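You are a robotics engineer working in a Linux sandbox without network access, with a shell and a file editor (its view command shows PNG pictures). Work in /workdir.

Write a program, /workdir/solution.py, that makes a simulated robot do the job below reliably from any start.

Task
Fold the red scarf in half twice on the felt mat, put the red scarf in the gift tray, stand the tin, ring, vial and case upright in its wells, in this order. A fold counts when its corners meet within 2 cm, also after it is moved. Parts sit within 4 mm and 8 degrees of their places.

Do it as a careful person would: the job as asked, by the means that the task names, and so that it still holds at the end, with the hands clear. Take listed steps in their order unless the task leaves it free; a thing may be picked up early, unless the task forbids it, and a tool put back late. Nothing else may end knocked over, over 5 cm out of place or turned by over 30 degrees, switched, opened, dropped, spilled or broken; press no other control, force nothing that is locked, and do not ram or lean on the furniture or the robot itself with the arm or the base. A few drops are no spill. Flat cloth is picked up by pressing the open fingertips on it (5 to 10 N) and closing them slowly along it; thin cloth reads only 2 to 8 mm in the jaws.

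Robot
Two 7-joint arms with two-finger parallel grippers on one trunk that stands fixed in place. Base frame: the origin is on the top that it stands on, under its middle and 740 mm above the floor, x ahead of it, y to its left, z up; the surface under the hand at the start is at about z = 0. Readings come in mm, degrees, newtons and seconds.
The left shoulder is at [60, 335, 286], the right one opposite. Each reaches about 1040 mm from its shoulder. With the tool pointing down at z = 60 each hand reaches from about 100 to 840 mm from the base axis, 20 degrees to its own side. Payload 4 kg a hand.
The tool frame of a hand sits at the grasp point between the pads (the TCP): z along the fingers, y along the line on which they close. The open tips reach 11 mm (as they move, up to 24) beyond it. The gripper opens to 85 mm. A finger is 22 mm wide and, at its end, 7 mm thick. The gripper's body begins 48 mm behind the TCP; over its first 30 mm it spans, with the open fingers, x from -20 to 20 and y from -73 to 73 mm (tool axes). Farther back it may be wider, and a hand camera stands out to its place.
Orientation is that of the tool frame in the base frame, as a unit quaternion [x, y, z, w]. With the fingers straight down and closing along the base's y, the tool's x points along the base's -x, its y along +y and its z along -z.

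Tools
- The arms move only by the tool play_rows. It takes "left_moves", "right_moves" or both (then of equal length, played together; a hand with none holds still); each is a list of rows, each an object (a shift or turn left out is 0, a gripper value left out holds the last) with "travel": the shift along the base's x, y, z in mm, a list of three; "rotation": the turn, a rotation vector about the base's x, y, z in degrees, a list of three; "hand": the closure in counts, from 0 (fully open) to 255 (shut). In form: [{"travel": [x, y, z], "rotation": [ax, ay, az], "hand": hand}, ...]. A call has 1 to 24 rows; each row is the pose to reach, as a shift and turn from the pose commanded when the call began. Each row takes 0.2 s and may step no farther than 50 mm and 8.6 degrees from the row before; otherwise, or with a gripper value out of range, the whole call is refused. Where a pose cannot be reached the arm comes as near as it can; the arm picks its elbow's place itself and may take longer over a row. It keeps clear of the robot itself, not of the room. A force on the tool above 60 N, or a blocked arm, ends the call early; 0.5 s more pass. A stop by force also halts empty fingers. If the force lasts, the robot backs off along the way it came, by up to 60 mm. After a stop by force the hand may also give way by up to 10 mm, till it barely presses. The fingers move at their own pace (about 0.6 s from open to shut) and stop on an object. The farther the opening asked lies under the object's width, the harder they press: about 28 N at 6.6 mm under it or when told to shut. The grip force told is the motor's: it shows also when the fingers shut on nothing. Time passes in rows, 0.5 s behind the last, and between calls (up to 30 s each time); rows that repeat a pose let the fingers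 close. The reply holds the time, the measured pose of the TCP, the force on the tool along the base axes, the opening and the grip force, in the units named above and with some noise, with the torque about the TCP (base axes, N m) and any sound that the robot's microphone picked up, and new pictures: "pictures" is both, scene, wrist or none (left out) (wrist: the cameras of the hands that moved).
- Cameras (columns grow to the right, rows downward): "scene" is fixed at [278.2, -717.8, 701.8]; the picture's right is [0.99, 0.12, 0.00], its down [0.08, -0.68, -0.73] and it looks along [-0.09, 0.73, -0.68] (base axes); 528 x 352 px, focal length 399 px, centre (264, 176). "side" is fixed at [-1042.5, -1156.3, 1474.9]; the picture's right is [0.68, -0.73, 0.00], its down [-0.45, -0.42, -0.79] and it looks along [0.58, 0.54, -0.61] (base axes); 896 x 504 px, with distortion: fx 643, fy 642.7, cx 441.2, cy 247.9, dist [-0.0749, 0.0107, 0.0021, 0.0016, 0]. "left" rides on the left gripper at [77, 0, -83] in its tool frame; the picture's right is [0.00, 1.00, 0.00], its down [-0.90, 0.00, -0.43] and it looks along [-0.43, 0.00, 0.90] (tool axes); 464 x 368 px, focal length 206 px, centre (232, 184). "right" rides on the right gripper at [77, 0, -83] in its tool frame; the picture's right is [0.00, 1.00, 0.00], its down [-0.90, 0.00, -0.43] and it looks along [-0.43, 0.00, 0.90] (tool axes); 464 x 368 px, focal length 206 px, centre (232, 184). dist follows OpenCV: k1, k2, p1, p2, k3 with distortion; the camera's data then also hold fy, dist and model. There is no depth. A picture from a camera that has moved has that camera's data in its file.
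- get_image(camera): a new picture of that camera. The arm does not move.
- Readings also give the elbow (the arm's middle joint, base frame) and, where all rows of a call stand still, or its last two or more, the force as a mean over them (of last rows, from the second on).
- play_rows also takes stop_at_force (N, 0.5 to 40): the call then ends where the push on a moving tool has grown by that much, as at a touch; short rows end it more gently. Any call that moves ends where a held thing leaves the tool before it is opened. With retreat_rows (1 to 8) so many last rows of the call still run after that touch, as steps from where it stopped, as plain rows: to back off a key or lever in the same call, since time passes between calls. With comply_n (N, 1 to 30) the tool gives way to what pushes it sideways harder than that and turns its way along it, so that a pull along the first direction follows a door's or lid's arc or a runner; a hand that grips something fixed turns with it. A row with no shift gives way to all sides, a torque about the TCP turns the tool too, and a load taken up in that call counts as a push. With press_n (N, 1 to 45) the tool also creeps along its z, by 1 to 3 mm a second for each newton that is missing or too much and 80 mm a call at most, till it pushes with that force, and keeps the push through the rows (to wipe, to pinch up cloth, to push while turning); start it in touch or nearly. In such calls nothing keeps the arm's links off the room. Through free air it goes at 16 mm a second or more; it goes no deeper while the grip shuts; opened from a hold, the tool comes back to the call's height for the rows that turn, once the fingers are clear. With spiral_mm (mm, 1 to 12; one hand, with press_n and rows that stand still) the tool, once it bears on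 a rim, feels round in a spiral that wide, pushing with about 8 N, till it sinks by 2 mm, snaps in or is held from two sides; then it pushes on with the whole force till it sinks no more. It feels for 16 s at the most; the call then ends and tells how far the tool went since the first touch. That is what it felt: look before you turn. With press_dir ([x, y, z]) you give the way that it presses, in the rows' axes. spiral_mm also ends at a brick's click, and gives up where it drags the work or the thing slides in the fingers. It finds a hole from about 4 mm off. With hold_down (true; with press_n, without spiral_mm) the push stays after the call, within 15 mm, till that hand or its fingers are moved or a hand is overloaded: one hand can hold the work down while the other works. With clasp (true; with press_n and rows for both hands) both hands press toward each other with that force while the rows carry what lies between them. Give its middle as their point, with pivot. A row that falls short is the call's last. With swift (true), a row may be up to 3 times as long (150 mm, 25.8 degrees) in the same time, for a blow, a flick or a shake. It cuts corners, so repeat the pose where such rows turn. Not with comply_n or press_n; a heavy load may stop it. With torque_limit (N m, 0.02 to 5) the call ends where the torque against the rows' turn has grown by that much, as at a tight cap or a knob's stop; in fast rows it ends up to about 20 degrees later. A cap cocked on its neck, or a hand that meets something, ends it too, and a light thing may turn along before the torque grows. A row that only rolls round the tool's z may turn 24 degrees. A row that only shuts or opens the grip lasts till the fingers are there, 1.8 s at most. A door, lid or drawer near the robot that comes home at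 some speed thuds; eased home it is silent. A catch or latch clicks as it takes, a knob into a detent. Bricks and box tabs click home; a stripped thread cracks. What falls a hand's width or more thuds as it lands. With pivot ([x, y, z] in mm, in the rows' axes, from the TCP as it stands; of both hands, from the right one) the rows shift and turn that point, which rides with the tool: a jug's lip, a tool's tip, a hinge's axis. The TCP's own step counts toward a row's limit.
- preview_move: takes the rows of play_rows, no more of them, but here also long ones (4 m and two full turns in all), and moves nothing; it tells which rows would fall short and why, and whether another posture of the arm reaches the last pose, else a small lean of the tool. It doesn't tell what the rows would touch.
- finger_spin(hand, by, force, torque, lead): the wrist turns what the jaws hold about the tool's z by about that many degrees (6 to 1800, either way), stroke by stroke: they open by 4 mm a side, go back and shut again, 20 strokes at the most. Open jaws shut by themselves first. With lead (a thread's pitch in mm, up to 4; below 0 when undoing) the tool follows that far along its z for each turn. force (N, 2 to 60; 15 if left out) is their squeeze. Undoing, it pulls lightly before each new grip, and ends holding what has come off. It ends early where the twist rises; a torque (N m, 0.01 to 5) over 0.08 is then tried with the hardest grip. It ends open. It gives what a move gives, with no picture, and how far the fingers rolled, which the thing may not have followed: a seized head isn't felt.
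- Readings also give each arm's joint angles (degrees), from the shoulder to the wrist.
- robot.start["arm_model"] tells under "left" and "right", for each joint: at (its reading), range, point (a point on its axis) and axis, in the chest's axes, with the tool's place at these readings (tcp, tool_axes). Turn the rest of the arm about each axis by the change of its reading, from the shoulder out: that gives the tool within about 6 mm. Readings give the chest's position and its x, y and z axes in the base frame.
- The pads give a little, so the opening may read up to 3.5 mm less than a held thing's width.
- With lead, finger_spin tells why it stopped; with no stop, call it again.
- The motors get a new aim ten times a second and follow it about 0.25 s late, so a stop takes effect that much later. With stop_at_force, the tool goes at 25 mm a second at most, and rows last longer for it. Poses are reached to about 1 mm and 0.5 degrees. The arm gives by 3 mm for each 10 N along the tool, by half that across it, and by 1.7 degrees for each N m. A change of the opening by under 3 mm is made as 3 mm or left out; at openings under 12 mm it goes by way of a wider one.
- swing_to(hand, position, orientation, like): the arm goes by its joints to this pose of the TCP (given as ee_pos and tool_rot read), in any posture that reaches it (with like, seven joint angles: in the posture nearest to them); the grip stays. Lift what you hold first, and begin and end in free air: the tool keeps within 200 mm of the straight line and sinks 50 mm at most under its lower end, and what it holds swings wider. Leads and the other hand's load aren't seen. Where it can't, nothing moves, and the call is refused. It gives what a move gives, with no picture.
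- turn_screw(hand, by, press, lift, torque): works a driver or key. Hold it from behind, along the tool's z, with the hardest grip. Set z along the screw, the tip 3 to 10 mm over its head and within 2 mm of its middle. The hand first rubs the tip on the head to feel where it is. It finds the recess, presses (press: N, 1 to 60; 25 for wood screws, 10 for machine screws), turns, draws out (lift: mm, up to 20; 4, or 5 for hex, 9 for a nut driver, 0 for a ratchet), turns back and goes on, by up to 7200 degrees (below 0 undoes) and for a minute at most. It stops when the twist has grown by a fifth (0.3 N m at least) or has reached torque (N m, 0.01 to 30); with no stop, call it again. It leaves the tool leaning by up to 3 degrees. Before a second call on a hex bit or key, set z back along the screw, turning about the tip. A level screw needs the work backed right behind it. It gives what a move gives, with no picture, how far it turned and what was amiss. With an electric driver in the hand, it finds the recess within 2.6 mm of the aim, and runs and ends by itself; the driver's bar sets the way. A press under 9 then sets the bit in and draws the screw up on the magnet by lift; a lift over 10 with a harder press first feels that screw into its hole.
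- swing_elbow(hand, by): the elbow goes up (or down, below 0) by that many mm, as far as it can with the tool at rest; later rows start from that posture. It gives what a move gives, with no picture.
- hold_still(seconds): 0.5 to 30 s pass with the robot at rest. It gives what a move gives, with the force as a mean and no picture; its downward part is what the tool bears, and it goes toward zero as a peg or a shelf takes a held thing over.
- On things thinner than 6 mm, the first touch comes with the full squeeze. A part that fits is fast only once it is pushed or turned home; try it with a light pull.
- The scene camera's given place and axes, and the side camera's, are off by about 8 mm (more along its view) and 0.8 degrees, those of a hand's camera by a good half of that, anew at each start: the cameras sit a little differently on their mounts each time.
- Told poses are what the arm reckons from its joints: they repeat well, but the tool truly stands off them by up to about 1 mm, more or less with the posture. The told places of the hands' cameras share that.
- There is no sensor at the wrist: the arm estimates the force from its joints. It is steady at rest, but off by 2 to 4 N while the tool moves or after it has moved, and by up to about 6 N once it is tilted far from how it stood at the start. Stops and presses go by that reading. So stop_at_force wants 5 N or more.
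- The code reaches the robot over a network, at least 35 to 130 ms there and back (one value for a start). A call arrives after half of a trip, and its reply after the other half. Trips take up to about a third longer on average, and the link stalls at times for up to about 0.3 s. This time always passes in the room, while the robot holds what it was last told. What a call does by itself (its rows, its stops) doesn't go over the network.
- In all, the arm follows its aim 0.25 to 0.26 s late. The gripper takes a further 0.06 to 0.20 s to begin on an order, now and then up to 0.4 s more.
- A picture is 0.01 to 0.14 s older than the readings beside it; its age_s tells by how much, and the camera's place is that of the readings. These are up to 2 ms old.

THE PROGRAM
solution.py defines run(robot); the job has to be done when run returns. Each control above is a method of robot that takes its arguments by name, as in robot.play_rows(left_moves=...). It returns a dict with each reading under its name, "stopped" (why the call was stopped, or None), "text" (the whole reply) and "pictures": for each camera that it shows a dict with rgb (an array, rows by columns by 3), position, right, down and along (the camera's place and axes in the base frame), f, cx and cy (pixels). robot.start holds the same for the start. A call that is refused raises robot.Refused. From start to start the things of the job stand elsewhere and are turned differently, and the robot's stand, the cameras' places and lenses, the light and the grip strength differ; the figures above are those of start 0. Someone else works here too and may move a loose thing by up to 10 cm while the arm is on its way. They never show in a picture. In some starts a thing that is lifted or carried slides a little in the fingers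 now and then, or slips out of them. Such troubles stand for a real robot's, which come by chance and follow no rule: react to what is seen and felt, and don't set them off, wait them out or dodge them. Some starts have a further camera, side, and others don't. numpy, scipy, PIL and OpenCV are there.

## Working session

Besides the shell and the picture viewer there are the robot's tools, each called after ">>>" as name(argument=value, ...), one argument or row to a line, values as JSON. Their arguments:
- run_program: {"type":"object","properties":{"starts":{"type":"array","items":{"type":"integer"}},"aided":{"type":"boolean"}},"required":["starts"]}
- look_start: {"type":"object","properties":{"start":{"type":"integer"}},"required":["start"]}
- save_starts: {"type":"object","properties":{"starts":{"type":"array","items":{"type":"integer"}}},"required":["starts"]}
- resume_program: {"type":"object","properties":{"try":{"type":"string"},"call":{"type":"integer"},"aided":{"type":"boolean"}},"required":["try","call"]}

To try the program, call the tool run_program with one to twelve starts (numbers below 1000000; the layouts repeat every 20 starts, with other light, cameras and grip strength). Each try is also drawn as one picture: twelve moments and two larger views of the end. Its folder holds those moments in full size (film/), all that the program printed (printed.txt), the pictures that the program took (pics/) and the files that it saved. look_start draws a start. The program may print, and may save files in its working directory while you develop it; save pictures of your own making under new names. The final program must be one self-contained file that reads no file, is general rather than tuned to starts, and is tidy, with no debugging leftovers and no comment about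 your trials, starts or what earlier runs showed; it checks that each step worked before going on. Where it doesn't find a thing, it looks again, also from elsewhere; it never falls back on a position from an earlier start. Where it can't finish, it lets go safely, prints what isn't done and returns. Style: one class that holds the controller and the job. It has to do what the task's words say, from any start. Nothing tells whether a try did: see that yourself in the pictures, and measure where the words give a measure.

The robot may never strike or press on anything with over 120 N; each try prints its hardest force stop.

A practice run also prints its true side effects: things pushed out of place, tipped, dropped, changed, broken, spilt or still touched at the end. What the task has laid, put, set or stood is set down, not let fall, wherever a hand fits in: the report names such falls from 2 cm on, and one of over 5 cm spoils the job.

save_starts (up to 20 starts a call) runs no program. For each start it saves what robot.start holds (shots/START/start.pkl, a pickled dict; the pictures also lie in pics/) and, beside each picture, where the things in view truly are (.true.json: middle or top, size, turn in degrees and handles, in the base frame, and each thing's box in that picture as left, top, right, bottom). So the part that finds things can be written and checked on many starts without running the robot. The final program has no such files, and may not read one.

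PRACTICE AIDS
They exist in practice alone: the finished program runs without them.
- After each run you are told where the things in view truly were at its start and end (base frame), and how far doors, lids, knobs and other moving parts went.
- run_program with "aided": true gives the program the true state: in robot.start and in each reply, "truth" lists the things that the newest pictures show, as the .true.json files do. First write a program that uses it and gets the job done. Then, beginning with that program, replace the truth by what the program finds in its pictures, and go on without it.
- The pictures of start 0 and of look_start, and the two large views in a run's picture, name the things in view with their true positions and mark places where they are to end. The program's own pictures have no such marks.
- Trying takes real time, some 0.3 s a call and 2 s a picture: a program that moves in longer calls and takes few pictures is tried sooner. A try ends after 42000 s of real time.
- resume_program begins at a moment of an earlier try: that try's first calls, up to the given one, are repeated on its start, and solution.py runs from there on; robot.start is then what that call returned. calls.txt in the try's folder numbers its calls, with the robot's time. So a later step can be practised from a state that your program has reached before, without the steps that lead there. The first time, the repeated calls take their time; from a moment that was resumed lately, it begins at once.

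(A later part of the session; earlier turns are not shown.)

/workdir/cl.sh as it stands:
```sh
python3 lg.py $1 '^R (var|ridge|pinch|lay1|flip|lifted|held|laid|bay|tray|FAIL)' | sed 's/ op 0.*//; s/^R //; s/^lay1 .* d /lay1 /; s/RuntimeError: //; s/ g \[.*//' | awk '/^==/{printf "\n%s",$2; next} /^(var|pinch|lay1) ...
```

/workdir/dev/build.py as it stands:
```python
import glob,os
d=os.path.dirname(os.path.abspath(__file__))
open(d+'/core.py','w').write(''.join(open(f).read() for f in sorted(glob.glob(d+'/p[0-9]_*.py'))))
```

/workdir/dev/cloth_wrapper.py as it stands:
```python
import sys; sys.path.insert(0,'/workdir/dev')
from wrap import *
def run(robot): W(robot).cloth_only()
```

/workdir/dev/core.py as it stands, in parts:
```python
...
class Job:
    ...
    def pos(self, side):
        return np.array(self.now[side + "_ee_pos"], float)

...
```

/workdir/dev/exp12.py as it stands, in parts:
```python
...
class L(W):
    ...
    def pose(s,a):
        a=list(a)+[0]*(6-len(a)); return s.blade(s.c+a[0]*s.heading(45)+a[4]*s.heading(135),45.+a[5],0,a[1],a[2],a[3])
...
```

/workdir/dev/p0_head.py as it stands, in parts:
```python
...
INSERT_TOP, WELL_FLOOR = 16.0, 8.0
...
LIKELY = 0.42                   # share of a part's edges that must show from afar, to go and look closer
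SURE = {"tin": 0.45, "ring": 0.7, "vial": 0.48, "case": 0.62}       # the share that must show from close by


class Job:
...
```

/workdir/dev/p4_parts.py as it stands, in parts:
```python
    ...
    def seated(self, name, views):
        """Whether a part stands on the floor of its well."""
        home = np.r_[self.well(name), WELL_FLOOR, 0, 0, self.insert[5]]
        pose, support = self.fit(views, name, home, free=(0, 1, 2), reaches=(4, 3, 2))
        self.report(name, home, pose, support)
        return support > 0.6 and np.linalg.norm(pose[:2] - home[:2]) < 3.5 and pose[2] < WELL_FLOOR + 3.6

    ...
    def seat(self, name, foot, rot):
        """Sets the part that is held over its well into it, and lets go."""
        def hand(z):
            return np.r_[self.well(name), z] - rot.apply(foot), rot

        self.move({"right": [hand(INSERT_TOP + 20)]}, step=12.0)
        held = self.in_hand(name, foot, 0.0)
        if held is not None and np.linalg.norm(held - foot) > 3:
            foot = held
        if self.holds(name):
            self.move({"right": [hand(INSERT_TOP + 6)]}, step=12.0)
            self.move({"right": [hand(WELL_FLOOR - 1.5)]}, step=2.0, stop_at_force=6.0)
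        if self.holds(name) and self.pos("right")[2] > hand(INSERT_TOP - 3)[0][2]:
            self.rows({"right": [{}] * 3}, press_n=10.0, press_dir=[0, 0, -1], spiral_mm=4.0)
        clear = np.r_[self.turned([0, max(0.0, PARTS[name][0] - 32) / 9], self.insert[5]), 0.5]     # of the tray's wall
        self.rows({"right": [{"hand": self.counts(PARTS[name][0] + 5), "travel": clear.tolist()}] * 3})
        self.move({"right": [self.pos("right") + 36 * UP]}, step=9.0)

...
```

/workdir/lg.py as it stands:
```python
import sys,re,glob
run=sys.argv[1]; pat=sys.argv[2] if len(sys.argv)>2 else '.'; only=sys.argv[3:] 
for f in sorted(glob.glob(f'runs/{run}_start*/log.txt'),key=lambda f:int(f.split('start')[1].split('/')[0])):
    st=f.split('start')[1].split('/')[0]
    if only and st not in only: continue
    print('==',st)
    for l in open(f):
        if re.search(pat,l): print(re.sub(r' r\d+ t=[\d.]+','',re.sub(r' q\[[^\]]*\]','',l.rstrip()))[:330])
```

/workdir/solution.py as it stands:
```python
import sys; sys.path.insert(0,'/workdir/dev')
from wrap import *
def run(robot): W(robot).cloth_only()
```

```bash
cd /workdir; ls runs | tail -3; ls dev
```

```text
173_start75
173_start76
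173_start78
MUJOCO_LOG.TXT
__pycache__
asym.py
base.py
build.py
cloth_wrapper.py
core.py
core_057.py
core_148.py
crop.py
dbg.py
ds.py
ev.py
ev2.py
ev3.py
ev4.py
ex.py
exp.py
exp10.py
exp11.py
exp12.py
exp13.py
exp14.py
exp15.py
exp2.py
exp3.py
exp4.py
exp5.py
exp6.py
exp7.py
exp8.py
exp9.py
flips.py
fold.py
full_wrapper.py
lib.py
mounts.pkl
old_p3_gather.txt
old_p3_layplus.txt
p0_head.py
p1_motion.py
p2_vision.py
p3_cloth.py
p4_parts.py
pin.py
sim.py
sim2.py
t1.py
t2.py
t3.py
t4.py
t5.py
tc.py
tv1.py
vis0.py
viz.py
wrap.py
```

```bash
cd /workdir && python3 - <<'E'
import re
p='dev/p4_parts.py'; s=open(p).read()
s=s.replace("""and pose[2] < WELL_FLOOR + 3.6""","""and pose[2] < WELL_FLOOR + HIGH[name]""")
s=s.replace("""self.pos("right")[2] > hand(INSERT_TOP - 3)[0][2]""","""self.pos("right")[2] > hand(WELL_FLOOR + 2.5)[0][2]""")
open(p,'w').write(s)
p='dev/p0_head.py'; s=open(p).read()
s=s.replace("""# the share that must show from close by
""","""# the share that must show from close by
HIGH = {"tin": 3.2, "ring": 6.5, "vial": 4.0, "case": 3.2}          # a part that seems this high sits on the well's rim
""")
open(p,'w').write(s)
E
python3 dev/build.py; grep -h "^R seated" runs/148_*/log.txt | awk '{print $3,$5,$6,$8,$10}' | sort | uniq | awk '{printf "%s | ", $0; if(NR%3==0) print ""}' | head -40; cp dev/cloth_wrapper.py solution.py
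```

```text
case [-0.3,0.9,0.1] 0.89 [0.3,0.9,0.5] 0 | case [-0.5,1.8,-0.3] 0.86 [-1.9,2.1,0.5] 0 | case [-0.6,1.4,1.0] 0.98 [-1.3,1.2,0.5] 0 | 
case [-2.2,-0.3,-1.0] 0.92 [-2.1,0.2,0.5] 0 | case [0.4,0.7,1.0] 0.98 [0.4,1.0,0.5] 0 | case [0.4,1.3,1.0] 0.94 [-1.0,-0.6,0.5] 0 | 
case [1.2,-0.1,0.5] 0.85 [0.2,-1.3,0.5] 0 | ring [-0.0,0.0,3.7] 0.97 [0.2,-0.7,0.0] 0 | ring [-0.1,-1.1,0.2] 0.96 [-0.1,-0.1,0.0] 0 | 
ring [-0.1,0.0,0.7] 0.99 [-0.1,0.5,0.0] 0 | ring [-0.2,-0.3,3.1] 0.99 [0.7,-0.9,0.0] 0 | ring [-0.2,-0.7,0.6] 0.96 [-0.8,-0.4,0.0] 0 | 
ring [-0.2,-1.3,-0.5] 0.96 [-0.1,-0.0,0.0] 0 | ring [-0.4,0.2,-0.5] 0.93 [-0.3,-0.6,0.0] 0 | ring [-0.4,0.4,0.2] 0.92 [-1.3,-0.5,0.0] 0 | 
ring [-0.6,-0.1,0.9] 1.0 [-1.6,-0.6,0.0] 0 | ring [-0.6,-0.1,1.1] 0.93 [-1.0,0.4,0.0] 180 | ring [-0.6,0.5,0.8] 0.94 [-0.9,-0.4,0.0] 0 | 
ring [-0.6,0.5,0.9] 0.92 [-1.4,-0.8,0.0] 0 | ring [-0.7,0.0,1.9] 0.95 [-1.4,0.1,0.0] 180 | ring [-0.7,0.2,1.3] 1.0 [-1.3,-0.0,0.0] 0 | 
ring [-0.7,0.5,0.9] 0.92 [-1.5,-1.0,0.0] 0 | ring [-0.8,-0.0,1.0] 1.0 [-1.2,-0.1,0.0] 0 | ring [-0.8,0.4,-0.4] 0.97 [-1.4,-0.6,0.0] 0 | 
ring [-0.9,-0.3,1.4] 0.99 [-1.0,0.3,0.0] 180 | ring [-1.0,0.1,0.5] 0.96 [-0.2,0.5,0.0] 0 | ring [-1.0,0.1,0.9] 0.96 [-0.2,0.4,0.0] 0 | 
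ring [-1.1,0.2,0.5] 1.0 [-0.4,0.5,0.0] 0 | ring [0.0,-0.2,0.2] 0.96 [-0.2,-0.3,0.0] 0 | ring [0.0,-0.2,1.0] 0.99 [0.0,0.2,0.0] 0 | 
ring [0.1,-0.2,1.0] 1.0 [0.0,0.1,0.0] 0 | ring [0.1,1.5,-2.0] 0.04 [-144.1,-93.7,35.0] 0 | tin [-0.0,0.2,0.6] 0.98 [0.1,0.2,0.5] 0 | 
tin [-0.1,0.1,0.5] 0.98 [-0.8,-0.7,0.5] 0 | tin [-0.1,0.3,0.9] 0.99 [0.2,-0.1,0.5] 0 | tin [-0.1,0.4,1.1] 0.99 [0.7,0.1,0.5] 0 | 
tin [-0.1,1.2,0.6] 0.98 [-0.9,0.2,0.5] 0 | tin [-0.1,1.4,1.5] 0.99 [0.3,1.1,0.5] 0 | tin [-0.2,0.1,-0.0] 0.98 [-0.9,-0.9,0.5] 0 | 
tin [-1.1,0.2,4.8] 0.95 [-0.1,0.3,3.5] 10 | tin [-1.7,-3.1,1.7] 0.06 [157.8,-125.8,-7.5] 0 | tin [-1.7,0.2,4.0] 0.05 [-209.3,-34.4,-7.5] 180 | 
tin [0.0,0.2,0.9] 0.99 [-0.6,0.2,0.5] 0 | tin [0.1,0.1,0.5] 0.98 [0.3,0.2,0.5] 0 | tin [0.1,0.2,0.3] 0.98 [-0.6,0.4,0.5] 0 | 
tin [0.1,0.2,0.5] 0.98 [-0.9,0.1,0.5] 0 | tin [0.1,0.2,0.5] 0.98 [0.4,0.2,0.5] 0 | tin [0.1,0.2,0.6] 0.99 [-0.0,-1.2,0.5] 0 | 
tin [0.1,0.3,0.9] 0.98 [-0.5,0.2,0.5] 0 | tin [0.1,0.3,1.0] 0.98 [-0.5,1.1,0.5] 0 | tin [0.1,1.3,0.8] 0.98 [1.3,1.2,0.5] 0 | 
tin [0.2,0.0,0.1] 0.99 [-0.6,0.7,0.5] 0 | tin [0.2,0.1,0.1] 0.98 [-0.8,-0.8,0.5] 0 | tin [0.2,0.1,0.6] 0.99 [-0.3,0.2,0.5] 0 | 
tin [0.2,0.2,0.4] 0.98 [-0.5,0.5,0.5] 0 | tin [0.2,0.2,0.5] 0.98 [-0.5,0.3,0.5] 0 | tin [0.3,0.2,0.6] 0.99 [0.3,-0.4,0.5] 0 | 
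tin [0.3,0.2,0.8] 0.99 [-0.4,-0.6,0.5] 0 | tin [0.3,0.2,1.0] 0.99 [0.1,-1.1,0.5] 0 | tin [0.4,-0.1,-0.1] 0.99 [0.4,1.0,0.5] 0 | 
tin [0.4,0.7,1.0] 0.99 [-0.1,0.3,0.5] 0 | tin [0.6,0.5,1.3] 0.99 [-0.7,-0.4,0.5] 0 | tin [0.7,0.6,0.4] 0.99 [0.1,0.9,0.5] 0 | 
tin [0.8,0.4,0.7] 0.99 [-0.1,-0.1,0.5] 0 | tin [0.8,0.9,0.9] 0.99 [0.9,0.4,0.5] 0 | tin [0.9,0.2,0.6] 0.99 [0.6,1.0,0.5] 0 | 
tin [0.9,0.7,0.7] 0.98 [-0.8,-0.4,0.5] 0 | tin [1.0,0.8,0.3] 0.99 [0.2,0.1,0.5] 0 | tin [1.5,1.1,0.9] 0.99 [-0.1,0.4,0.5] 0 | 
vial [-0.0,0.2,0.2] 0.98 [-1.4,0.1,0.0] 0 | vial [-0.0,0.5,0.4] 0.98 [-1.3,-0.3,0.0] 0 | vial [-0.1,0.4,0.6] 0.99 [-1.3,0.2,0.0] 0 | 
vial [-0.3,-0.1,0.0] 1.0 [-1.0,0.3,0.0] 0 | vial [-0.3,0.2,-0.4] 0.96 [-0.3,-0.4,0.0] 0 | vial [-0.4,0.2,0.0] 0.97 [-0.6,-0.2,0.0] 0 | 
vial [0.0,0.6,0.8] 0.96 [-0.8,0.9,0.0] 0 | vial [0.1,-0.0,0.6] 0.96 [-0.1,0.0,0.0] 0 | vial [0.1,0.3,0.7] 0.95 [-0.1,0.8,0.0] 0 | 
vial [0.2,0.3,0.7] 0.96 [0.8,0.7,0.0] 0 | vial [0.3,0.7,0.7] 0.97 [-0.5,0.2,0.0] 0 | vial [0.4,0.4,1.2] 0.98 [0.8,0.6,0.0] 0 | 
vial [0.5,0.1,1.4] 0.98 [0.0,0.1,0.0] 0 | vial [0.6,0.8,0.6] 0.97 [-0.4,0.4,0.0] 0 | vial [1.0,0.8,0.4] 0.96 [1.2,0.5,0.0] 0 | 
```

>>> run_program(
  starts=[61,78,66,76,62,70,64,65,63,67,73,74],
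  aided=true,
)

```text
start 61: the program ran to its end; ended at 176 s after 78 calls; force stops 0; side effects: none; picture: runs/174_start61/film.png
truly, at the start (base frame, mm): red scarf middle [400.0, 353.0, 3.0], its own corners [[220.0, 533.0, 3.0], [220.0, 173.0, 3.0], [580.0, 173.0, 3.0], [580.0, 533.0, 3.0]], 100% lying open; felt mat top [460.0, 373.0, 3.0], turned 90.0 degrees; gift tray top [292.0, -37.0, 4.0], turned 90.0 degrees; hair pin tin middle [217.0, -318.0, 13.0], turned 50.0 degrees; wooden scarf ring middle [302.0, -301.0, 13.0], turned -33.0 degrees; glitter vial middle [503.0, -315.0, 21.0], turned 85.0 degrees; brooch case middle [396.0, -309.0, 15.0], turned -169.0 degrees; small wicker basket middle [566.0, -109.0, 20.0], turned -74.0 degrees; gift tray middle [292.0, -77.0, 15.0], turned -90.0 degrees; bare hair stick middle [232.0, -446.0, 22.0], turned -90.0 degrees; bare hair stick middle [232.0, -484.0, 22.0], turned -90.0 degrees
truly, at the end (base frame, mm): red scarf middle [275.0, -54.0, 12.0], its own corners [[210.0, -141.0, 25.0], [207.0, -136.0, 16.0], [207.0, -140.0, 25.0], [209.0, -137.0, 23.0]], 20% lying open; felt mat top [460.0, 373.0, 3.0], turned 90.0 degrees; gift tray top [292.0, -37.0, 4.0], turned 90.0 degrees; hair pin tin middle [217.0, -318.0, 13.0], turned 50.0 degrees; wooden scarf ring middle [302.0, -301.0, 13.0], turned -33.0 degrees; glitter vial middle [503.0, -315.0, 21.0], turned 85.0 degrees; brooch case middle [396.0, -309.0, 15.0], turned -169.0 degrees; gift tray middle [292.0, -77.0, 15.0], turned -90.0 degrees; small wicker basket middle [569.0, -110.0, 20.0], turned -75.0 degrees; folded teal t-shirt middle [345.0, 768.0, 31.0], turned -89.0 degrees; folded teal t-shirt middle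 [355.0, 772.0, 10.0], turned -91.0 degrees; bare hair stick middle [232.0, -446.0, 22.0], turned -90.0 degrees

start 78: the program ran to its end; ended at 165 s after 73 calls; force stops 0; side effects: none; picture: runs/174_start78/film.png
truly, at the start (base frame, mm): red scarf middle [350.0, 353.0, 3.0], its own corners [[170.0, 533.0, 3.0], [170.0, 173.0, 3.0], [530.0, 173.0, 3.0], [530.0, 533.0, 3.0]], 100% lying open; felt mat top [410.0, 373.0, 3.0], turned 90.0 degrees; gift tray top [242.0, -37.0, 4.0], turned 90.0 degrees; hair pin tin middle [373.0, -303.0, 13.0], turned -97.0 degrees; wooden scarf ring middle [189.0, -349.0, 13.0], turned 143.0 degrees; glitter vial middle [449.0, -348.0, 21.0], turned 24.0 degrees; brooch case middle [179.0, -275.0, 15.0], turned -66.0 degrees; small wicker basket middle [482.0, -85.0, 20.0], turned -90.0 degrees; gift tray middle [242.0, -77.0, 15.0], turned -90.0 degrees; hair stick pattern card middle [569.0, -645.0, 133.0], turned -90.0 degrees; bare hair stick middle [182.0, -446.0, 22.0], turned -90.0 degrees
truly, at the end (base frame, mm): red scarf middle [236.0, -55.0, 12.0], its own corners [[174.0, -136.0, 28.0], [164.0, -126.0, 26.0], [164.0, -131.0, 25.0], [167.0, -124.0, 25.0]], 21% lying open; felt mat top [410.0, 373.0, 3.0], turned 90.0 degrees; gift tray top [242.0, -37.0, 4.0], turned 90.0 degrees; hair pin tin middle [373.0, -303.0, 13.0], turned -97.0 degrees; wooden scarf ring middle [189.0, -349.0, 13.0], turned 143.0 degrees; glitter vial middle [449.0, -348.0, 21.0], turned 24.0 degrees; brooch case middle [179.0, -275.0, 15.0], turned -66.0 degrees; gift tray middle [242.0, -77.0, 15.0], turned -90.0 degrees; small wicker basket middle [483.0, -83.0, 20.0], turned -91.0 degrees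; folded teal t-shirt middle [295.0, 768.0, 31.0], turned -89.0 degrees; folded teal t-shirt middle [305.0, 772.0, 10.0], turned -91.0 degrees; bare hair stick middle [182.0, -446.0, 22.0], turned -90.0 degrees

start 66: the program ran to its end; ended at 192 s after 86 calls; force stops 0; side effects: none; picture: runs/174_start66/film.png
truly, at the start (base frame, mm): red scarf middle [400.0, -47.0, 3.0], its own corners [[220.0, 133.0, 3.0], [220.0, -227.0, 3.0], [580.0, -227.0, 3.0], [580.0, 133.0, 3.0]], 100% lying open; felt mat top [460.0, -27.0, 3.0], turned 90.0 degrees; gift tray top [292.0, -438.0, 4.0], turned 90.0 degrees; hair pin tin middle [269.0, -767.0, 13.0], turned 86.0 degrees; wooden scarf ring middle [412.0, -722.0, 13.0], turned 141.0 degrees; glitter vial middle [91.0, -730.0, 21.0], turned -140.0 degrees; brooch case middle [123.0, -661.0, 15.0], turned 90.0 degrees; bare hair stick middle [232.0, -847.0, 22.0], turned -90.0 degrees; bare hair stick middle [232.0, -885.0, 22.0], turned -90.0 degrees; stick rest middle [210.0, -885.0, 11.0], turned -90.0 degrees; bare hair stick middle [232.0, -923.0, 22.0], turned -90.0 degrees; gift tray middle [292.0, -478.0, 15.0], turned -90.0 degrees
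truly, at the end (base frame, mm): red scarf middle [280.0, -439.0, 13.0], its own corners [[211.0, -513.0, 24.0], [209.0, -507.0, 20.0], [214.0, -517.0, 20.0], [210.0, -496.0, 23.0]], 19% lying open; felt mat top [460.0, -27.0, 3.0], turned 90.0 degrees; gift tray top [292.0, -438.0, 4.0], turned 90.0 degrees; hair pin tin middle [269.0, -767.0, 13.0], turned 86.0 degrees; wooden scarf ring middle [412.0, -722.0, 13.0], turned 141.0 degrees; glitter vial middle [91.0, -730.0, 21.0], turned -140.0 degrees; brooch case middle [123.0, -661.0, 15.0], turned 90.0 degrees; gift tray middle [292.0, -478.0, 15.0], turned -90.0 degrees; small wicker basket middle [496.0, -487.0, 20.0], turned -90.0 degrees; folded teal t-shirt middle [345.0, 368.0, 31.0], turned -89.0 degrees; folded teal t-shirt middle [355.0, 372.0, 10.0], turned -91.0 degrees; bare hair stick middle [232.0, -847.0, 22.0], turned -90.0 degrees

start 76: the program ran to its end; ended at 164 s after 72 calls; force stops 0; side effects: none; picture: runs/174_start76/film.png
truly, at the start (base frame, mm): red scarf middle [400.0, 303.0, 3.0], its own corners [[220.0, 483.0, 3.0], [220.0, 123.0, 3.0], [580.0, 123.0, 3.0], [580.0, 483.0, 3.0]], 100% lying open; felt mat top [460.0, 323.0, 3.0], turned 90.0 degrees; gift tray top [292.0, -87.0, 4.0], turned 90.0 degrees; hair pin tin middle [237.0, -346.0, 13.0], turned -85.0 degrees; wooden scarf ring middle [433.0, -378.0, 13.0], turned 1.0 degrees; glitter vial middle [605.0, -348.0, 21.0], turned -138.0 degrees; brooch case middle [329.0, -384.0, 15.0], turned 121.0 degrees; small wicker basket middle [496.0, -137.0, 20.0], turned -90.0 degrees; bare hair stick middle [232.0, -496.0, 22.0], turned -90.0 degrees; bare hair stick middle [232.0, -534.0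, 22.0], turned -90.0 degrees; hair stick pattern card middle [619.0, -695.0, 133.0], turned -90.0 degrees; bare hair stick middle [232.0, -572.0, 22.0], turned -90.0 degrees; gift tray middle [292.0, -127.0, 15.0], turned -90.0 degrees; stick rest middle [210.0, -535.0, 11.0], turned -90.0 degrees
truly, at the end (base frame, mm): red scarf middle [285.0, -94.0, 12.0], its own corners [[218.0, -177.0, 21.0], [209.0, -175.0, 18.0], [212.0, -177.0, 25.0], [218.0, -171.0, 18.0]], 21% lying open; felt mat top [460.0, 323.0, 3.0], turned 90.0 degrees; gift tray top [292.0, -87.0, 4.0], turned 90.0 degrees; hair pin tin middle [237.0, -346.0, 13.0], turned -85.0 degrees; wooden scarf ring middle [433.0, -378.0, 13.0], turned 1.0 degrees; glitter vial middle [605.0, -348.0, 21.0], turned -138.0 degrees; brooch case middle [329.0, -384.0, 15.0], turned 121.0 degrees; gift tray middle [292.0, -127.0, 15.0], turned -90.0 degrees; small wicker basket middle [491.0, -126.0, 20.0], turned -93.0 degrees; folded teal t-shirt middle [345.0, 718.0, 31.0], turned -89.0 degrees; folded teal t-shirt middle [355.0, 722.0, 10.0], turned -91.0 degrees

start 62: the program ran to its end; ended at 166 s after 72 calls; force stops 0; side effects: none; picture: runs/174_start62/film.png
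truly, at the start (base frame, mm): red scarf middle [400.0, 153.0, 3.0], its own corners [[220.0, 333.0, 3.0], [220.0, -27.0, 3.0], [580.0, -27.0, 3.0], [580.0, 333.0, 3.0]], 100% lying open; felt mat top [460.0, 173.0, 3.0], turned 90.0 degrees; gift tray top [292.0, -238.0, 4.0], turned 90.0 degrees; hair pin tin middle [545.0, -533.0, 13.0], turned -57.0 degrees; wooden scarf ring middle [162.0, -542.0, 13.0], turned -142.0 degrees; glitter vial middle [369.0, -502.0, 21.0], turned 82.0 degrees; brooch case middle [301.0, -531.0, 15.0], turned -171.0 degrees; hair stick pattern card middle [619.0, -845.0, 133.0], turned -90.0 degrees; bare hair stick middle [232.0, -647.0, 22.0], turned -90.0 degrees; bare hair stick middle [232.0, -685.0, 22.0], turned -90.0 degrees; bare hair stick middle [232.0, -723.0, 22.0], turned -90.0 degrees; stick rest middle [210.0, -685.0, 11.0], turned -90.0 degrees; small wicker basket middle [531.0, -291.0, 20.0], turned -88.0 degrees; gift tray middle [292.0, -278.0, 15.0], turned -90.0 degrees; pearl bead middle [260.0, -830.0, 11.0], turned -90.0 degrees; pearl bead middle [210.0, -830.0, 11.0], turned -90.0 degrees
truly, at the end (base frame, mm): red scarf middle [285.0, -248.0, 12.0], its own corners [[224.0, -335.0, 20.0], [211.0, -320.0, 24.0], [214.0, -324.0, 30.0], [217.0, -322.0, 26.0]], 21% lying open; felt mat top [460.0, 173.0, 3.0], turned 90.0 degrees; gift tray top [292.0, -238.0, 4.0], turned 90.0 degrees; hair pin tin middle [545.0, -533.0, 13.0], turned -57.0 degrees; wooden scarf ring middle [162.0, -542.0, 13.0], turned -142.0 degrees; glitter vial middle [369.0, -502.0, 21.0], turned 82.0 degrees; brooch case middle [301.0, -531.0, 15.0], turned -171.0 degrees; gift tray middle [292.0, -278.0, 15.0], turned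 -90.0 degrees; small wicker basket middle [528.0, -283.0, 20.0], turned -89.0 degrees; folded teal t-shirt middle [345.0, 568.0, 31.0], turned -89.0 degrees; folded teal t-shirt middle [355.0, 572.0, 10.0], turned -91.0 degrees

start 70: the program ran to its end; ended at 165 s after 72 calls; force stops 0; side effects: none; picture: runs/174_start70/film.png
truly, at the start (base frame, mm): red scarf middle [400.0, 353.0, 3.0], its own corners [[220.0, 533.0, 3.0], [220.0, 173.0, 3.0], [580.0, 173.0, 3.0], [580.0, 533.0, 3.0]], 100% lying open; felt mat top [460.0, 373.0, 3.0], turned 90.0 degrees; gift tray top [292.0, -37.0, 4.0], turned 90.0 degrees; hair pin tin middle [593.0, -300.0, 13.0], turned 20.0 degrees; wooden scarf ring middle [355.0, -286.0, 13.0], turned 100.0 degrees; glitter vial middle [115.0, -228.0, 21.0], turned -153.0 degrees; brooch case middle [450.0, -291.0, 15.0], turned 18.0 degrees; small wicker basket middle [512.0, -85.0, 20.0], turned -89.0 degrees; gift tray middle [292.0, -77.0, 15.0], turned -90.0 degrees; bare hair stick middle [232.0, -446.0, 22.0], turned -90.0 degrees; bare hair stick middle [232.0, -484.0, 22.0], turned -90.0 degrees; stick rest middle [210.0, -485.0, 11.0], turned -90.0 degrees
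truly, at the end (base frame, mm): red scarf middle [297.0, -40.0, 13.0], its own corners [[236.0, -119.0, 29.0], [278.0, -62.0, 4.0], [218.0, -125.0, 7.0], [224.0, -119.0, 12.0]], 21% lying open; felt mat top [460.0, 373.0, 3.0], turned 90.0 degrees; gift tray top [292.0, -37.0, 4.0], turned 90.0 degrees; hair pin tin middle [593.0, -300.0, 13.0], turned 20.0 degrees; wooden scarf ring middle [355.0, -286.0, 13.0], turned 100.0 degrees; glitter vial middle [115.0, -228.0, 21.0], turned -153.0 degrees; brooch case middle [450.0, -291.0, 15.0], turned 18.0 degrees; gift tray middle [292.0, -77.0, 15.0], turned -90.0 degrees; small wicker basket middle [513.0, -82.0, 20.0], turned -89.0 degrees; folded teal t-shirt middle [345.0, 768.0, 31.0], turned -89.0 degrees; folded teal t-shirt middle [355.0, 772.0, 10.0], turned -91.0 degrees

start 64: the program ran to its end; ended at 162 s after 73 calls; force stops 0; side effects: none; picture: runs/174_start64/film.png
truly, at the start (base frame, mm): red scarf middle [400.0, 53.0, 3.0], its own corners [[220.0, 233.0, 3.0], [220.0, -127.0, 3.0], [580.0, -127.0, 3.0], [580.0, 233.0, 3.0]], 100% lying open; felt mat top [460.0, 73.0, 3.0], turned 90.0 degrees; gift tray top [292.0, -338.0, 4.0], turned 90.0 degrees; hair pin tin middle [565.0, -610.0, 13.0], turned 148.0 degrees; wooden scarf ring middle [143.0, -638.0, 13.0], turned 179.0 degrees; glitter vial middle [202.0, -559.0, 21.0], turned -104.0 degrees; brooch case middle [487.0, -625.0, 15.0], turned 161.0 degrees; bare hair stick middle [232.0, -747.0, 22.0], turned -90.0 degrees; bare hair stick middle [232.0, -785.0, 22.0], turned -90.0 degrees; small wicker basket middle [498.0, -391.0, 20.0], turned -91.0 degrees; gift tray middle [292.0, -378.0, 15.0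], turned -90.0 degrees; stick rest middle [210.0, -785.0, 11.0], turned -90.0 degrees; bare hair stick middle [232.0, -823.0, 22.0], turned -90.0 degrees; hair stick pattern card middle [619.0, -945.0, 133.0], turned -90.0 degrees; pearl bead middle [260.0, -930.0, 11.0], turned -90.0 degrees
truly, at the end (base frame, mm): red scarf middle [276.0, -344.0, 14.0], its own corners [[213.0, -429.0, 26.0], [203.0, -429.0, 6.0], [203.0, -420.0, 31.0], [210.0, -419.0, 26.0]], 20% lying open; gift tray top [292.0, -337.0, 4.0], turned 90.0 degrees; hair pin tin middle [565.0, -610.0, 13.0], turned 148.0 degrees; wooden scarf ring middle [143.0, -638.0, 13.0], turned 179.0 degrees; glitter vial middle [202.0, -559.0, 21.0], turned -104.0 degrees; brooch case middle [487.0, -625.0, 15.0], turned 161.0 degrees; gift tray middle [292.0, -377.0, 15.0], turned -90.0 degrees; small wicker basket middle [498.0, -391.0, 20.0], turned -91.0 degrees; folded teal t-shirt middle [345.0, 468.0, 31.0], turned -89.0 degrees; folded teal t-shirt middle [355.0, 472.0, 10.0], turned -91.0 degrees

start 65: the program ran to its end; ended at 172 s after 76 calls; force stops 0; side effects: none; picture: runs/174_start65/film.png
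truly, at the start (base frame, mm): red scarf middle [400.0, 353.0, 3.0], its own corners [[220.0, 533.0, 3.0], [220.0, 173.0, 3.0], [580.0, 173.0, 3.0], [580.0, 533.0, 3.0]], 100% lying open; felt mat top [460.0, 373.0, 3.0], turned 90.0 degrees; gift tray top [292.0, -37.0, 4.0], turned 90.0 degrees; hair pin tin middle [571.0, -369.0, 13.0], turned -5.0 degrees; wooden scarf ring middle [125.0, -100.0, 13.0], turned -146.0 degrees; glitter vial middle [258.0, -361.0, 21.0], turned -35.0 degrees; brooch case middle [419.0, -350.0, 15.0], turned 14.0 degrees; small wicker basket middle [527.0, -110.0, 20.0], turned -92.0 degrees; gift tray middle [292.0, -77.0, 15.0], turned -90.0 degrees; bare hair stick middle [232.0, -446.0, 22.0], turned -90.0 degrees
truly, at the end (base frame, mm): red scarf middle [276.0, -52.0, 12.0], its own corners [[210.0, -140.0, 25.0], [207.0, -128.0, 19.0], [205.0, -140.0, 20.0], [198.0, -116.0, 27.0]], 21% lying open; felt mat top [460.0, 373.0, 3.0], turned 90.0 degrees; gift tray top [292.0, -37.0, 4.0], turned 90.0 degrees; hair pin tin middle [571.0, -369.0, 13.0], turned -5.0 degrees; wooden scarf ring middle [125.0, -100.0, 13.0], turned -146.0 degrees; glitter vial middle [258.0, -361.0, 21.0], turned -35.0 degrees; brooch case middle [419.0, -350.0, 15.0], turned 14.0 degrees; gift tray middle [292.0, -77.0, 15.0], turned -90.0 degrees; small wicker basket middle [526.0, -101.0, 20.0], turned -93.0 degrees; folded teal t-shirt middle [345.0, 768.0, 31.0], turned -89.0 degrees; folded teal t-shirt middle [355.0, 772.0, 10.0], turned -91.0 degrees; bare hair stick middle [232.0, -446.0, 22.0], turned -90.0 degrees

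start 63: the program ran to its end; ended at 177 s after 76 calls; force stops 0; side effects: none; picture: runs/174_start63/film.png
truly, at the start (base frame, mm): red scarf middle [400.0, 353.0, 3.0], its own corners [[220.0, 533.0, 3.0], [220.0, 173.0, 3.0], [580.0, 173.0, 3.0], [580.0, 533.0, 3.0]], 100% lying open; felt mat top [460.0, 373.0, 3.0], turned 90.0 degrees; gift tray top [292.0, -38.0, 4.0], turned 90.0 degrees; hair pin tin middle [21.0, -241.0, 13.0], turned 1.0 degrees; wooden scarf ring middle [322.0, -288.0, 13.0], turned 91.0 degrees; glitter vial middle [374.0, -270.0, 21.0], turned -58.0 degrees; brooch case middle [108.0, -138.0, 15.0], turned 102.0 degrees; small wicker basket middle [523.0, -125.0, 20.0], turned -90.0 degrees; gift tray middle [292.0, -78.0, 15.0], turned -90.0 degrees; bare hair stick middle [232.0, -447.0, 22.0], turned -90.0 degrees
truly, at the end (base frame, mm): red scarf middle [273.0, -52.0, 13.0], its own corners [[217.0, -141.0, 32.0], [203.0, -132.0, 16.0], [197.0, -137.0, 19.0], [198.0, -132.0, 19.0]], 20% lying open; felt mat top [460.0, 373.0, 3.0], turned 90.0 degrees; gift tray top [292.0, -38.0, 4.0], turned 90.0 degrees; hair pin tin middle [21.0, -241.0, 13.0], turned 1.0 degrees; wooden scarf ring middle [322.0, -288.0, 13.0], turned 91.0 degrees; glitter vial middle [374.0, -270.0, 21.0], turned -58.0 degrees; brooch case middle [108.0, -138.0, 15.0], turned 102.0 degrees; gift tray middle [292.0, -78.0, 15.0], turned -90.0 degrees; small wicker basket middle [523.0, -125.0, 20.0], turned -90.0 degrees; folded teal t-shirt middle [345.0, 768.0, 31.0], turned -89.0 degrees; folded teal t-shirt middle [355.0, 772.0, 10.0], turned -91.0 degrees; bare hair stick middle [232.0, -447.0, 22.0], turned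 -90.0 degrees

start 67: the program ran to its end; ended at 174 s after 75 calls; force stops 0; side effects: none; picture: runs/174_start67/film.png
truly, at the start (base frame, mm): red scarf middle [400.0, 353.0, 3.0], its own corners [[220.0, 533.0, 3.0], [220.0, 173.0, 3.0], [580.0, 173.0, 3.0], [580.0, 533.0, 3.0]], 100% lying open; felt mat top [460.0, 373.0, 3.0], turned 90.0 degrees; gift tray top [292.0, -37.0, 4.0], turned 90.0 degrees; hair pin tin middle [210.0, -329.0, 13.0], turned -32.0 degrees; wooden scarf ring middle [321.0, -326.0, 13.0], turned -25.0 degrees; glitter vial middle [134.0, -225.0, 21.0], turned 160.0 degrees; brooch case middle [548.0, -322.0, 15.0], turned -35.0 degrees; small wicker basket middle [529.0, -102.0, 20.0], turned -93.0 degrees; gift tray middle [292.0, -77.0, 15.0], turned -90.0 degrees; bare hair stick middle [232.0, -446.0, 22.0], turned -90.0 degrees
truly, at the end (base frame, mm): red scarf middle [278.0, -53.0, 12.0], its own corners [[207.0, -145.0, 19.0], [209.0, -133.0, 10.0], [205.0, -141.0, 14.0], [202.0, -133.0, 19.0]], 20% lying open; felt mat top [460.0, 373.0, 3.0], turned 90.0 degrees; gift tray top [292.0, -37.0, 4.0], turned 90.0 degrees; hair pin tin middle [210.0, -329.0, 13.0], turned -32.0 degrees; wooden scarf ring middle [321.0, -326.0, 13.0], turned -25.0 degrees; glitter vial middle [134.0, -225.0, 21.0], turned 160.0 degrees; brooch case middle [548.0, -322.0, 15.0], turned -35.0 degrees; gift tray middle [292.0, -77.0, 15.0], turned -90.0 degrees; small wicker basket middle [528.0, -95.0, 20.0], turned -94.0 degrees; folded teal t-shirt middle [345.0, 768.0, 31.0], turned -89.0 degrees; folded teal t-shirt middle [355.0, 772.0, 10.0], turned -91.0 degrees

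start 73: the program ran to its end; ended at 169 s after 76 calls; force stops 0; side effects: none; picture: runs/174_start73/film.png
truly, at the start (base frame, mm): red scarf middle [400.0, 53.0, 3.0], its own corners [[220.0, 233.0, 3.0], [220.0, -127.0, 3.0], [580.0, -127.0, 3.0], [580.0, 233.0, 3.0]], 100% lying open; felt mat top [460.0, 73.0, 3.0], turned 90.0 degrees; gift tray top [292.0, -338.0, 4.0], turned 90.0 degrees; hair pin tin middle [490.0, -626.0, 13.0], turned -103.0 degrees; wooden scarf ring middle [248.0, -629.0, 13.0], turned 62.0 degrees; glitter vial middle [131.0, -597.0, 21.0], turned -55.0 degrees; brooch case middle [358.0, -616.0, 15.0], turned -176.0 degrees; bare hair stick middle [232.0, -785.0, 22.0], turned -90.0 degrees; bare hair stick middle [232.0, -747.0, 22.0], turned -90.0 degrees; bare hair stick middle [232.0, -823.0, 22.0], turned -90.0 degrees; stick rest middle [210.0, -785.0, 11.0], turned -90.0 degrees; pearl bead middle [210.0, -930.0, 11.0], turned -90.0 degrees; pearl bead middle [260.0, -930.0, 11.0], turned -90.0 degrees; spacer bead middle [160.0, -930.0, 8.0], turned -90.0 degrees; bead tray middle [210.0, -1030.0, 5.0], turned -90.0 degrees; small wicker basket middle [560.0, -394.0, 20.0], turned -97.0 degrees
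truly, at the end (base frame, mm): red scarf middle [270.0, -353.0, 13.0], its own corners [[219.0, -444.0, 23.0], [211.0, -438.0, 28.0], [210.0, -439.0, 30.0], [216.0, -436.0, 24.0]], 21% lying open; felt mat top [460.0, 73.0, 3.0], turned 90.0 degrees; gift tray top [292.0, -338.0, 4.0], turned 90.0 degrees; hair pin tin middle [490.0, -626.0, 13.0], turned -103.0 degrees; wooden scarf ring middle [248.0, -629.0, 13.0], turned 62.0 degrees; glitter vial middle [131.0, -597.0, 21.0], turned -55.0 degrees; brooch case middle [358.0, -616.0, 15.0], turned -176.0 degrees; gift tray middle [292.0, -378.0, 15.0], turned -90.0 degrees; small wicker basket middle [560.0, -394.0, 20.0], turned -97.0 degrees; folded teal t-shirt middle [345.0, 468.0, 31.0], turned -89.0 degrees; folded teal t-shirt middle [355.0, 472.0, 10.0], turned -91.0 degrees

start 74: the program ran to its end; ended at 167 s after 72 calls; force stops 0; side effects: none; picture: runs/174_start74/film.png
truly, at the start (base frame, mm): red scarf middle [400.0, 53.0, 3.0], its own corners [[220.0, 233.0, 3.0], [220.0, -127.0, 3.0], [580.0, -127.0, 3.0], [580.0, 233.0, 3.0]], 100% lying open; felt mat top [460.0, 73.0, 3.0], turned 90.0 degrees; gift tray top [292.0, -338.0, 4.0], turned 90.0 degrees; hair pin tin middle [150.0, -597.0, 13.0], turned -50.0 degrees; wooden scarf ring middle [526.0, -609.0, 13.0], turned 136.0 degrees; glitter vial middle [460.0, -618.0, 21.0], turned 139.0 degrees; brooch case middle [388.0, -598.0, 15.0], turned -114.0 degrees; small wicker basket middle [496.0, -387.0, 20.0], turned -90.0 degrees; gift tray middle [292.0, -378.0, 15.0], turned -90.0 degrees; bare hair stick middle [232.0, -747.0, 22.0], turned -90.0 degrees; bare hair stick middle [232.0, -785.0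, 22.0], turned -90.0 degrees; stick rest middle [210.0, -785.0, 11.0], turned -90.0 degrees; hair stick pattern card middle [619.0, -945.0, 133.0], turned -90.0 degrees; bare hair stick middle [232.0, -823.0, 22.0], turned -90.0 degrees
truly, at the end (base frame, mm): red scarf middle [285.0, -352.0, 13.0], its own corners [[211.0, -429.0, 13.0], [215.0, -431.0, 8.0], [205.0, -424.0, 10.0], [217.0, -422.0, 9.0]], 21% lying open; felt mat top [460.0, 73.0, 3.0], turned 90.0 degrees; gift tray top [292.0, -337.0, 4.0], turned 90.0 degrees; hair pin tin middle [150.0, -597.0, 13.0], turned -50.0 degrees; wooden scarf ring middle [526.0, -609.0, 13.0], turned 136.0 degrees; glitter vial middle [460.0, -618.0, 21.0], turned 139.0 degrees; brooch case middle [388.0, -598.0, 15.0], turned -114.0 degrees; gift tray middle [292.0, -377.0, 15.0], turned -90.0 degrees; small wicker basket middle [496.0, -387.0, 20.0], turned -90.0 degrees; folded teal t-shirt middle [345.0, 468.0, 31.0], turned -89.0 degrees; folded teal t-shirt middle [355.0, 472.0, 10.0], turned -91.0 degrees
```

```bash
cd /workdir && sh cl.sh 174
```

```text
61 23.9 23.8; l6.6 r3.4 [1.6, 1.6]; [-10,6] [-3,6];
   flip [-181,-5] [[1,3],[-9,13],[-8,7],[-5,6]] z [5,3,4,4] max 14 top 26
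   lifted 0.00 w2.0 [[-11,1],[-16,11],[-10,6],[-14,5]] z [23,7,21,22] max 20 top 115
   lifted tip [-16,6]
   held [[26,-2],[23,10],[27,3],[24,3]] max 15 w 2.0 2.0 mid [-17,62,-38]
   laid v1 [[23,-2],[23,10],[26,4],[24,4]] max 13 w 2.0 2.0 mid [52,0,-24] bay [-95,69,-109,88]
   tray [[2,-2],[-1,2],[-1,-2],[1,2]] z [25,16,25,23] max 11 top 37
62 31.8 31.0; l8.3 r4.4 [1.6, 1.6]; [-7,6] [-1,5];
   flip [-180,-5] [[1,0],[-5,7],[-5,2],[-5,3]] z [4,3,4,4] max 9 top 28
   lifted 0.00 w2.1 [[-14,6],[-15,5],[-23,-2],[-21,5]] z [3,3,6,7] max 12 top 124
   lifted tip [-13,0]
   held [[30,20],[20,15],[25,11],[22,15]] max 11 w 2.1 2.1 mid [-17,63,-37]
   laid v0 [[32,20],[19,15],[24,12],[21,15]] max 14 w 2.1 2.1 mid [53,-1,-25] bay [-87,80,-97,82]
   tray [[8,-10],[-6,5],[-2,1],[0,3]] z [20,24,30,26] max 20 top 43
63 28.5 26.0; l6.5 r3.8 [1.7, 1.7]; [-13,4] [-10,4];
   flip [-178,-4] [[1,1],[-12,6],[-6,1],[-2,2]] z [5,3,4,4] max 14 top 40
   lifted 0.00 w2.1 [[-4,2],[-14,1],[-10,-6],[-11,-4]] z [18,13,17,21] max 11 top 114
   lifted tip [-11,1]
   held [[26,6],[22,10],[26,0],[21,0]] max 11 w 2.1 2.1 mid [-20,61,-36]
   laid v1 [[28,6],[20,10],[25,0],[21,1]] max 10 w 2.1 2.1 mid [50,2,-24] bay [-100,75,-109,79]
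   tray [[13,-6],[-1,4],[-7,-2],[-6,4]] z [32,16,19,19] max 25 top 41
64 22.6 23.0; l6.7 r6.6 [1.7, 1.7]; [-7,8] [2,7];
   flip [-173,-5] [[0,1],[-3,14],[-7,5],[-5,7]] z [4,3,4,4] max 13 top 27
   lifted 0.00 w2.0 [[0,10],[2,13],[-5,3],[-8,13]] z [16,15,21,18] max 14 top 106
   lifted tip [0,17]
   held [[25,1],[22,5],[20,-8],[17,3]] max 16 w 2.0 2.0 mid [-22,61,-36]
   laid v0 [[23,3],[23,5],[15,-6],[15,5]] max 15 w 2.0 2.0 mid [47,3,-22] bay [-102,69,-93,87]
   tray [[6,-5],[-4,-5],[-4,4],[3,5]] z [26,6,31,26] max 27 top 44
65 25.8 24.5; l5.6 r3.8 [1.6, 1.6]; [-13,3] [-18,3];
   flip [-175,2] [[0,7],[-16,14],[-1,9],[-18,-2]] z [4,3,3,4] max 20 top 36
   lifted 0.00 w1.9 [[-14,4],[-20,10],[-10,3],[-31,-5]] z [13,11,12,23] max 25 top 112
   lifted tip [-10,3]
   held [[29,11],[22,19],[34,11],[12,-1]] max 25 w 1.9 1.9 mid [-20,65,-36]
   laid v1 [[30,12],[22,18],[32,9],[8,-1]] max 26 w 1.9 1.9 mid [54,1,-25] bay [-104,69,-108,74]
   tray [[5,-9],[2,3],[0,-9],[-7,15]] z [25,19,20,27] max 27 top 40
66 17.5 17.4; l7.0 r4.4 [1.6, 1.6]; [-14,7] [-2,7];
   flip [-176,0] [[0,1],[-5,13],[-4,6],[-7,3]] z [4,3,4,4] max 13 top 27
   lifted 0.71 w2.0 [[-24,1],[-4,13],[-4,6],[-33,5]] z [4,3,4,4] max 30 top 106
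   flip [-149,-6] [[0,1],[-3,15],[-3,8],[-18,1]] z [4,3,4,4] max 21 top 30
   lifted 0.00 w2.0 [[4,8],[6,19],[9,12],[-11,11]] z [14,8,11,19] max 22 top 83
   lifted tip [8,10]
   held [[19,3],[16,14],[27,12],[7,8]] max 20 w 2.0 2.0 mid [-31,61,-34]
   laid v0 [[16,6],[16,14],[26,12],[5,9]] max 21 w 2.0 2.0 mid [51,9,-24] bay [-92,79,-80,100]
   tray [[0,-5],[-2,1],[3,-9],[-1,12]] z [24,20,20,23] max 22 top 38
67 30.4 30.6; l5.3 r6.9 [1.7, 1.7]; [-9,2] [-14,2];
   flip [-178,-3] [[2,2],[-12,11],[-1,8],[-5,0]] z [4,3,4,4] max 17 top 43
   lifted 0.00 w2.1 [[-7,4],[-15,8],[-9,3],[-16,0]] z [15,14,15,19] max 11 top 108
   lifted tip [-9,5]
   held [[32,7],[24,15],[30,8],[23,2]] max 13 w 2.1 2.1 mid [-17,66,-39]
   laid v1 [[33,8],[22,16],[30,9],[21,3]] max 13 w 2.1 2.1 mid [57,-1,-25] bay [-97,76,-111,80]
   tray [[1,-7],[3,5],[-1,-3],[-4,5]] z [19,10,14,19] max 15 top 40
70 16.6 16.9; l6.3 r4.1 [1.6, 1.6]; [-12,7] [0,8];
   flip [-173,1] [[-1,-1],[2,17],[-1,6],[1,9]] z [4,3,4,4] max 18 top 28
   lifted 0.00 w2.0 [[-13,8],[-6,16],[-14,4],[-14,13]] z [5,3,4,5] max 14 top 108
   lifted tip [-15,-2]
   held [[22,15],[24,23],[23,24],[18,23]] max 9 w 2.0 1.6 mid [-15,69,-37]
   laid v0 [[20,12],[-37,40],[25,21],[19,23]] max 86 w 2.0 1.6 mid [67,5,-25] bay [-81,89,-89,93]
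   tray [[-3,-13],[39,44],[-21,-19],[-15,-13]] z [29,4,7,12] max 87 top 39
73 26.5 24.5; l9.0 r6.4 [1.6, 1.6]; [-9,4] [-4,3];
   flip [-175,-1] [[1,1],[-1,13],[1,9],[2,7]] z [4,3,4,4] max 12 top 26
   lifted 0.00 w1.9 [[-3,13],[-3,11],[-6,4],[-7,13]] z [13,12,17,14] max 10 top 112
   lifted tip [-7,8]
   held [[26,12],[21,6],[23,2],[19,8]] max 11 w 1.9 1.9 mid [-17,63,-35]
   laid v1 [[27,12],[23,7],[21,1],[18,9]] max 12 w 1.9 1.9 mid [52,2,-24] bay [-110,71,-109,87]
   tray [[5,-5],[-3,1],[-4,0],[2,3]] z [23,28,30,24] max 12 top 40
74 29.3 29.4; l6.0 r6.8 [1.5, 1.5]; [-10,9] [2,9];
   flip [-174,-7] [[1,2],[-6,14],[-9,4],[-3,11]] z [4,3,4,4] max 14 top 26
   lifted 0.00 w1.5 [[-12,9],[3,16],[-18,5],[-15,16]] z [5,5,7,5] max 24 top 106
   lifted tip [1,6]
   held [[20,17],[26,19],[16,12],[15,22]] max 14 w 1.5 1.9 mid [-25,63,-38]
   laid v0 [[21,17],[20,15],[15,12],[14,22]] max 11 w 1.5 1.9 mid [56,-2,-22] bay [-92,75,-109,72]
   tray [[-1,-2],[3,-4],[-7,2],[5,4]] z [13,8,10,9] max 12 top 37
76 19.5 20.1; l6.7 r4.7 [1.6, 1.6]; [-11,6] [-1,6];
   flip [-178,-3] [[0,1],[-2,10],[-3,3],[-5,4]] z [4,3,4,4] max 9 top 26
   lifted 0.00 w1.9 [[-12,8],[-7,7],[-11,-1],[-16,9]] z [14,12,16,14] max 11 top 112
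   lifted tip [-10,3]
   held [[25,13],[25,10],[28,6],[20,13]] max 11 w 1.9 1.9 mid [-16,62,-36]
   laid v0 [[25,14],[25,11],[24,5],[17,14]] max 11 w 1.9 1.9 mid [55,1,-24] bay [-89,79,-93,92]
   tray [[4,-2],[-5,0],[-2,-2],[4,4]] z [21,18,25,18] max 11 top 39
78 28.7 27.2; l5.9 r3.3 [1.5, 1.5]; [-12,9] [1,9];
   flip [-174,1] [[1,2],[-2,19],[-3,9],[-4,9]] z [4,3,3,4] max 17 top 24
   lifted 0.00 w2.1 [[-3,7],[0,18],[-2,7],[-8,11]] z [14,3,12,14] max 16 top 99
   lifted tip [-4,5]
   held [[29,10],[26,17],[28,7],[21,11]] max 10 w 2.1 2.1 mid [-17,66,-41]
   laid v0 [[30,10],[25,16],[27,8],[21,11]] max 9 w 2.1 2.1 mid [52,-7,-26] bay [-87,78,-110,73]
   tray [[7,-7],[-3,3],[-3,-2],[0,5]] z [28,26,25,25] max 14 top 33
```

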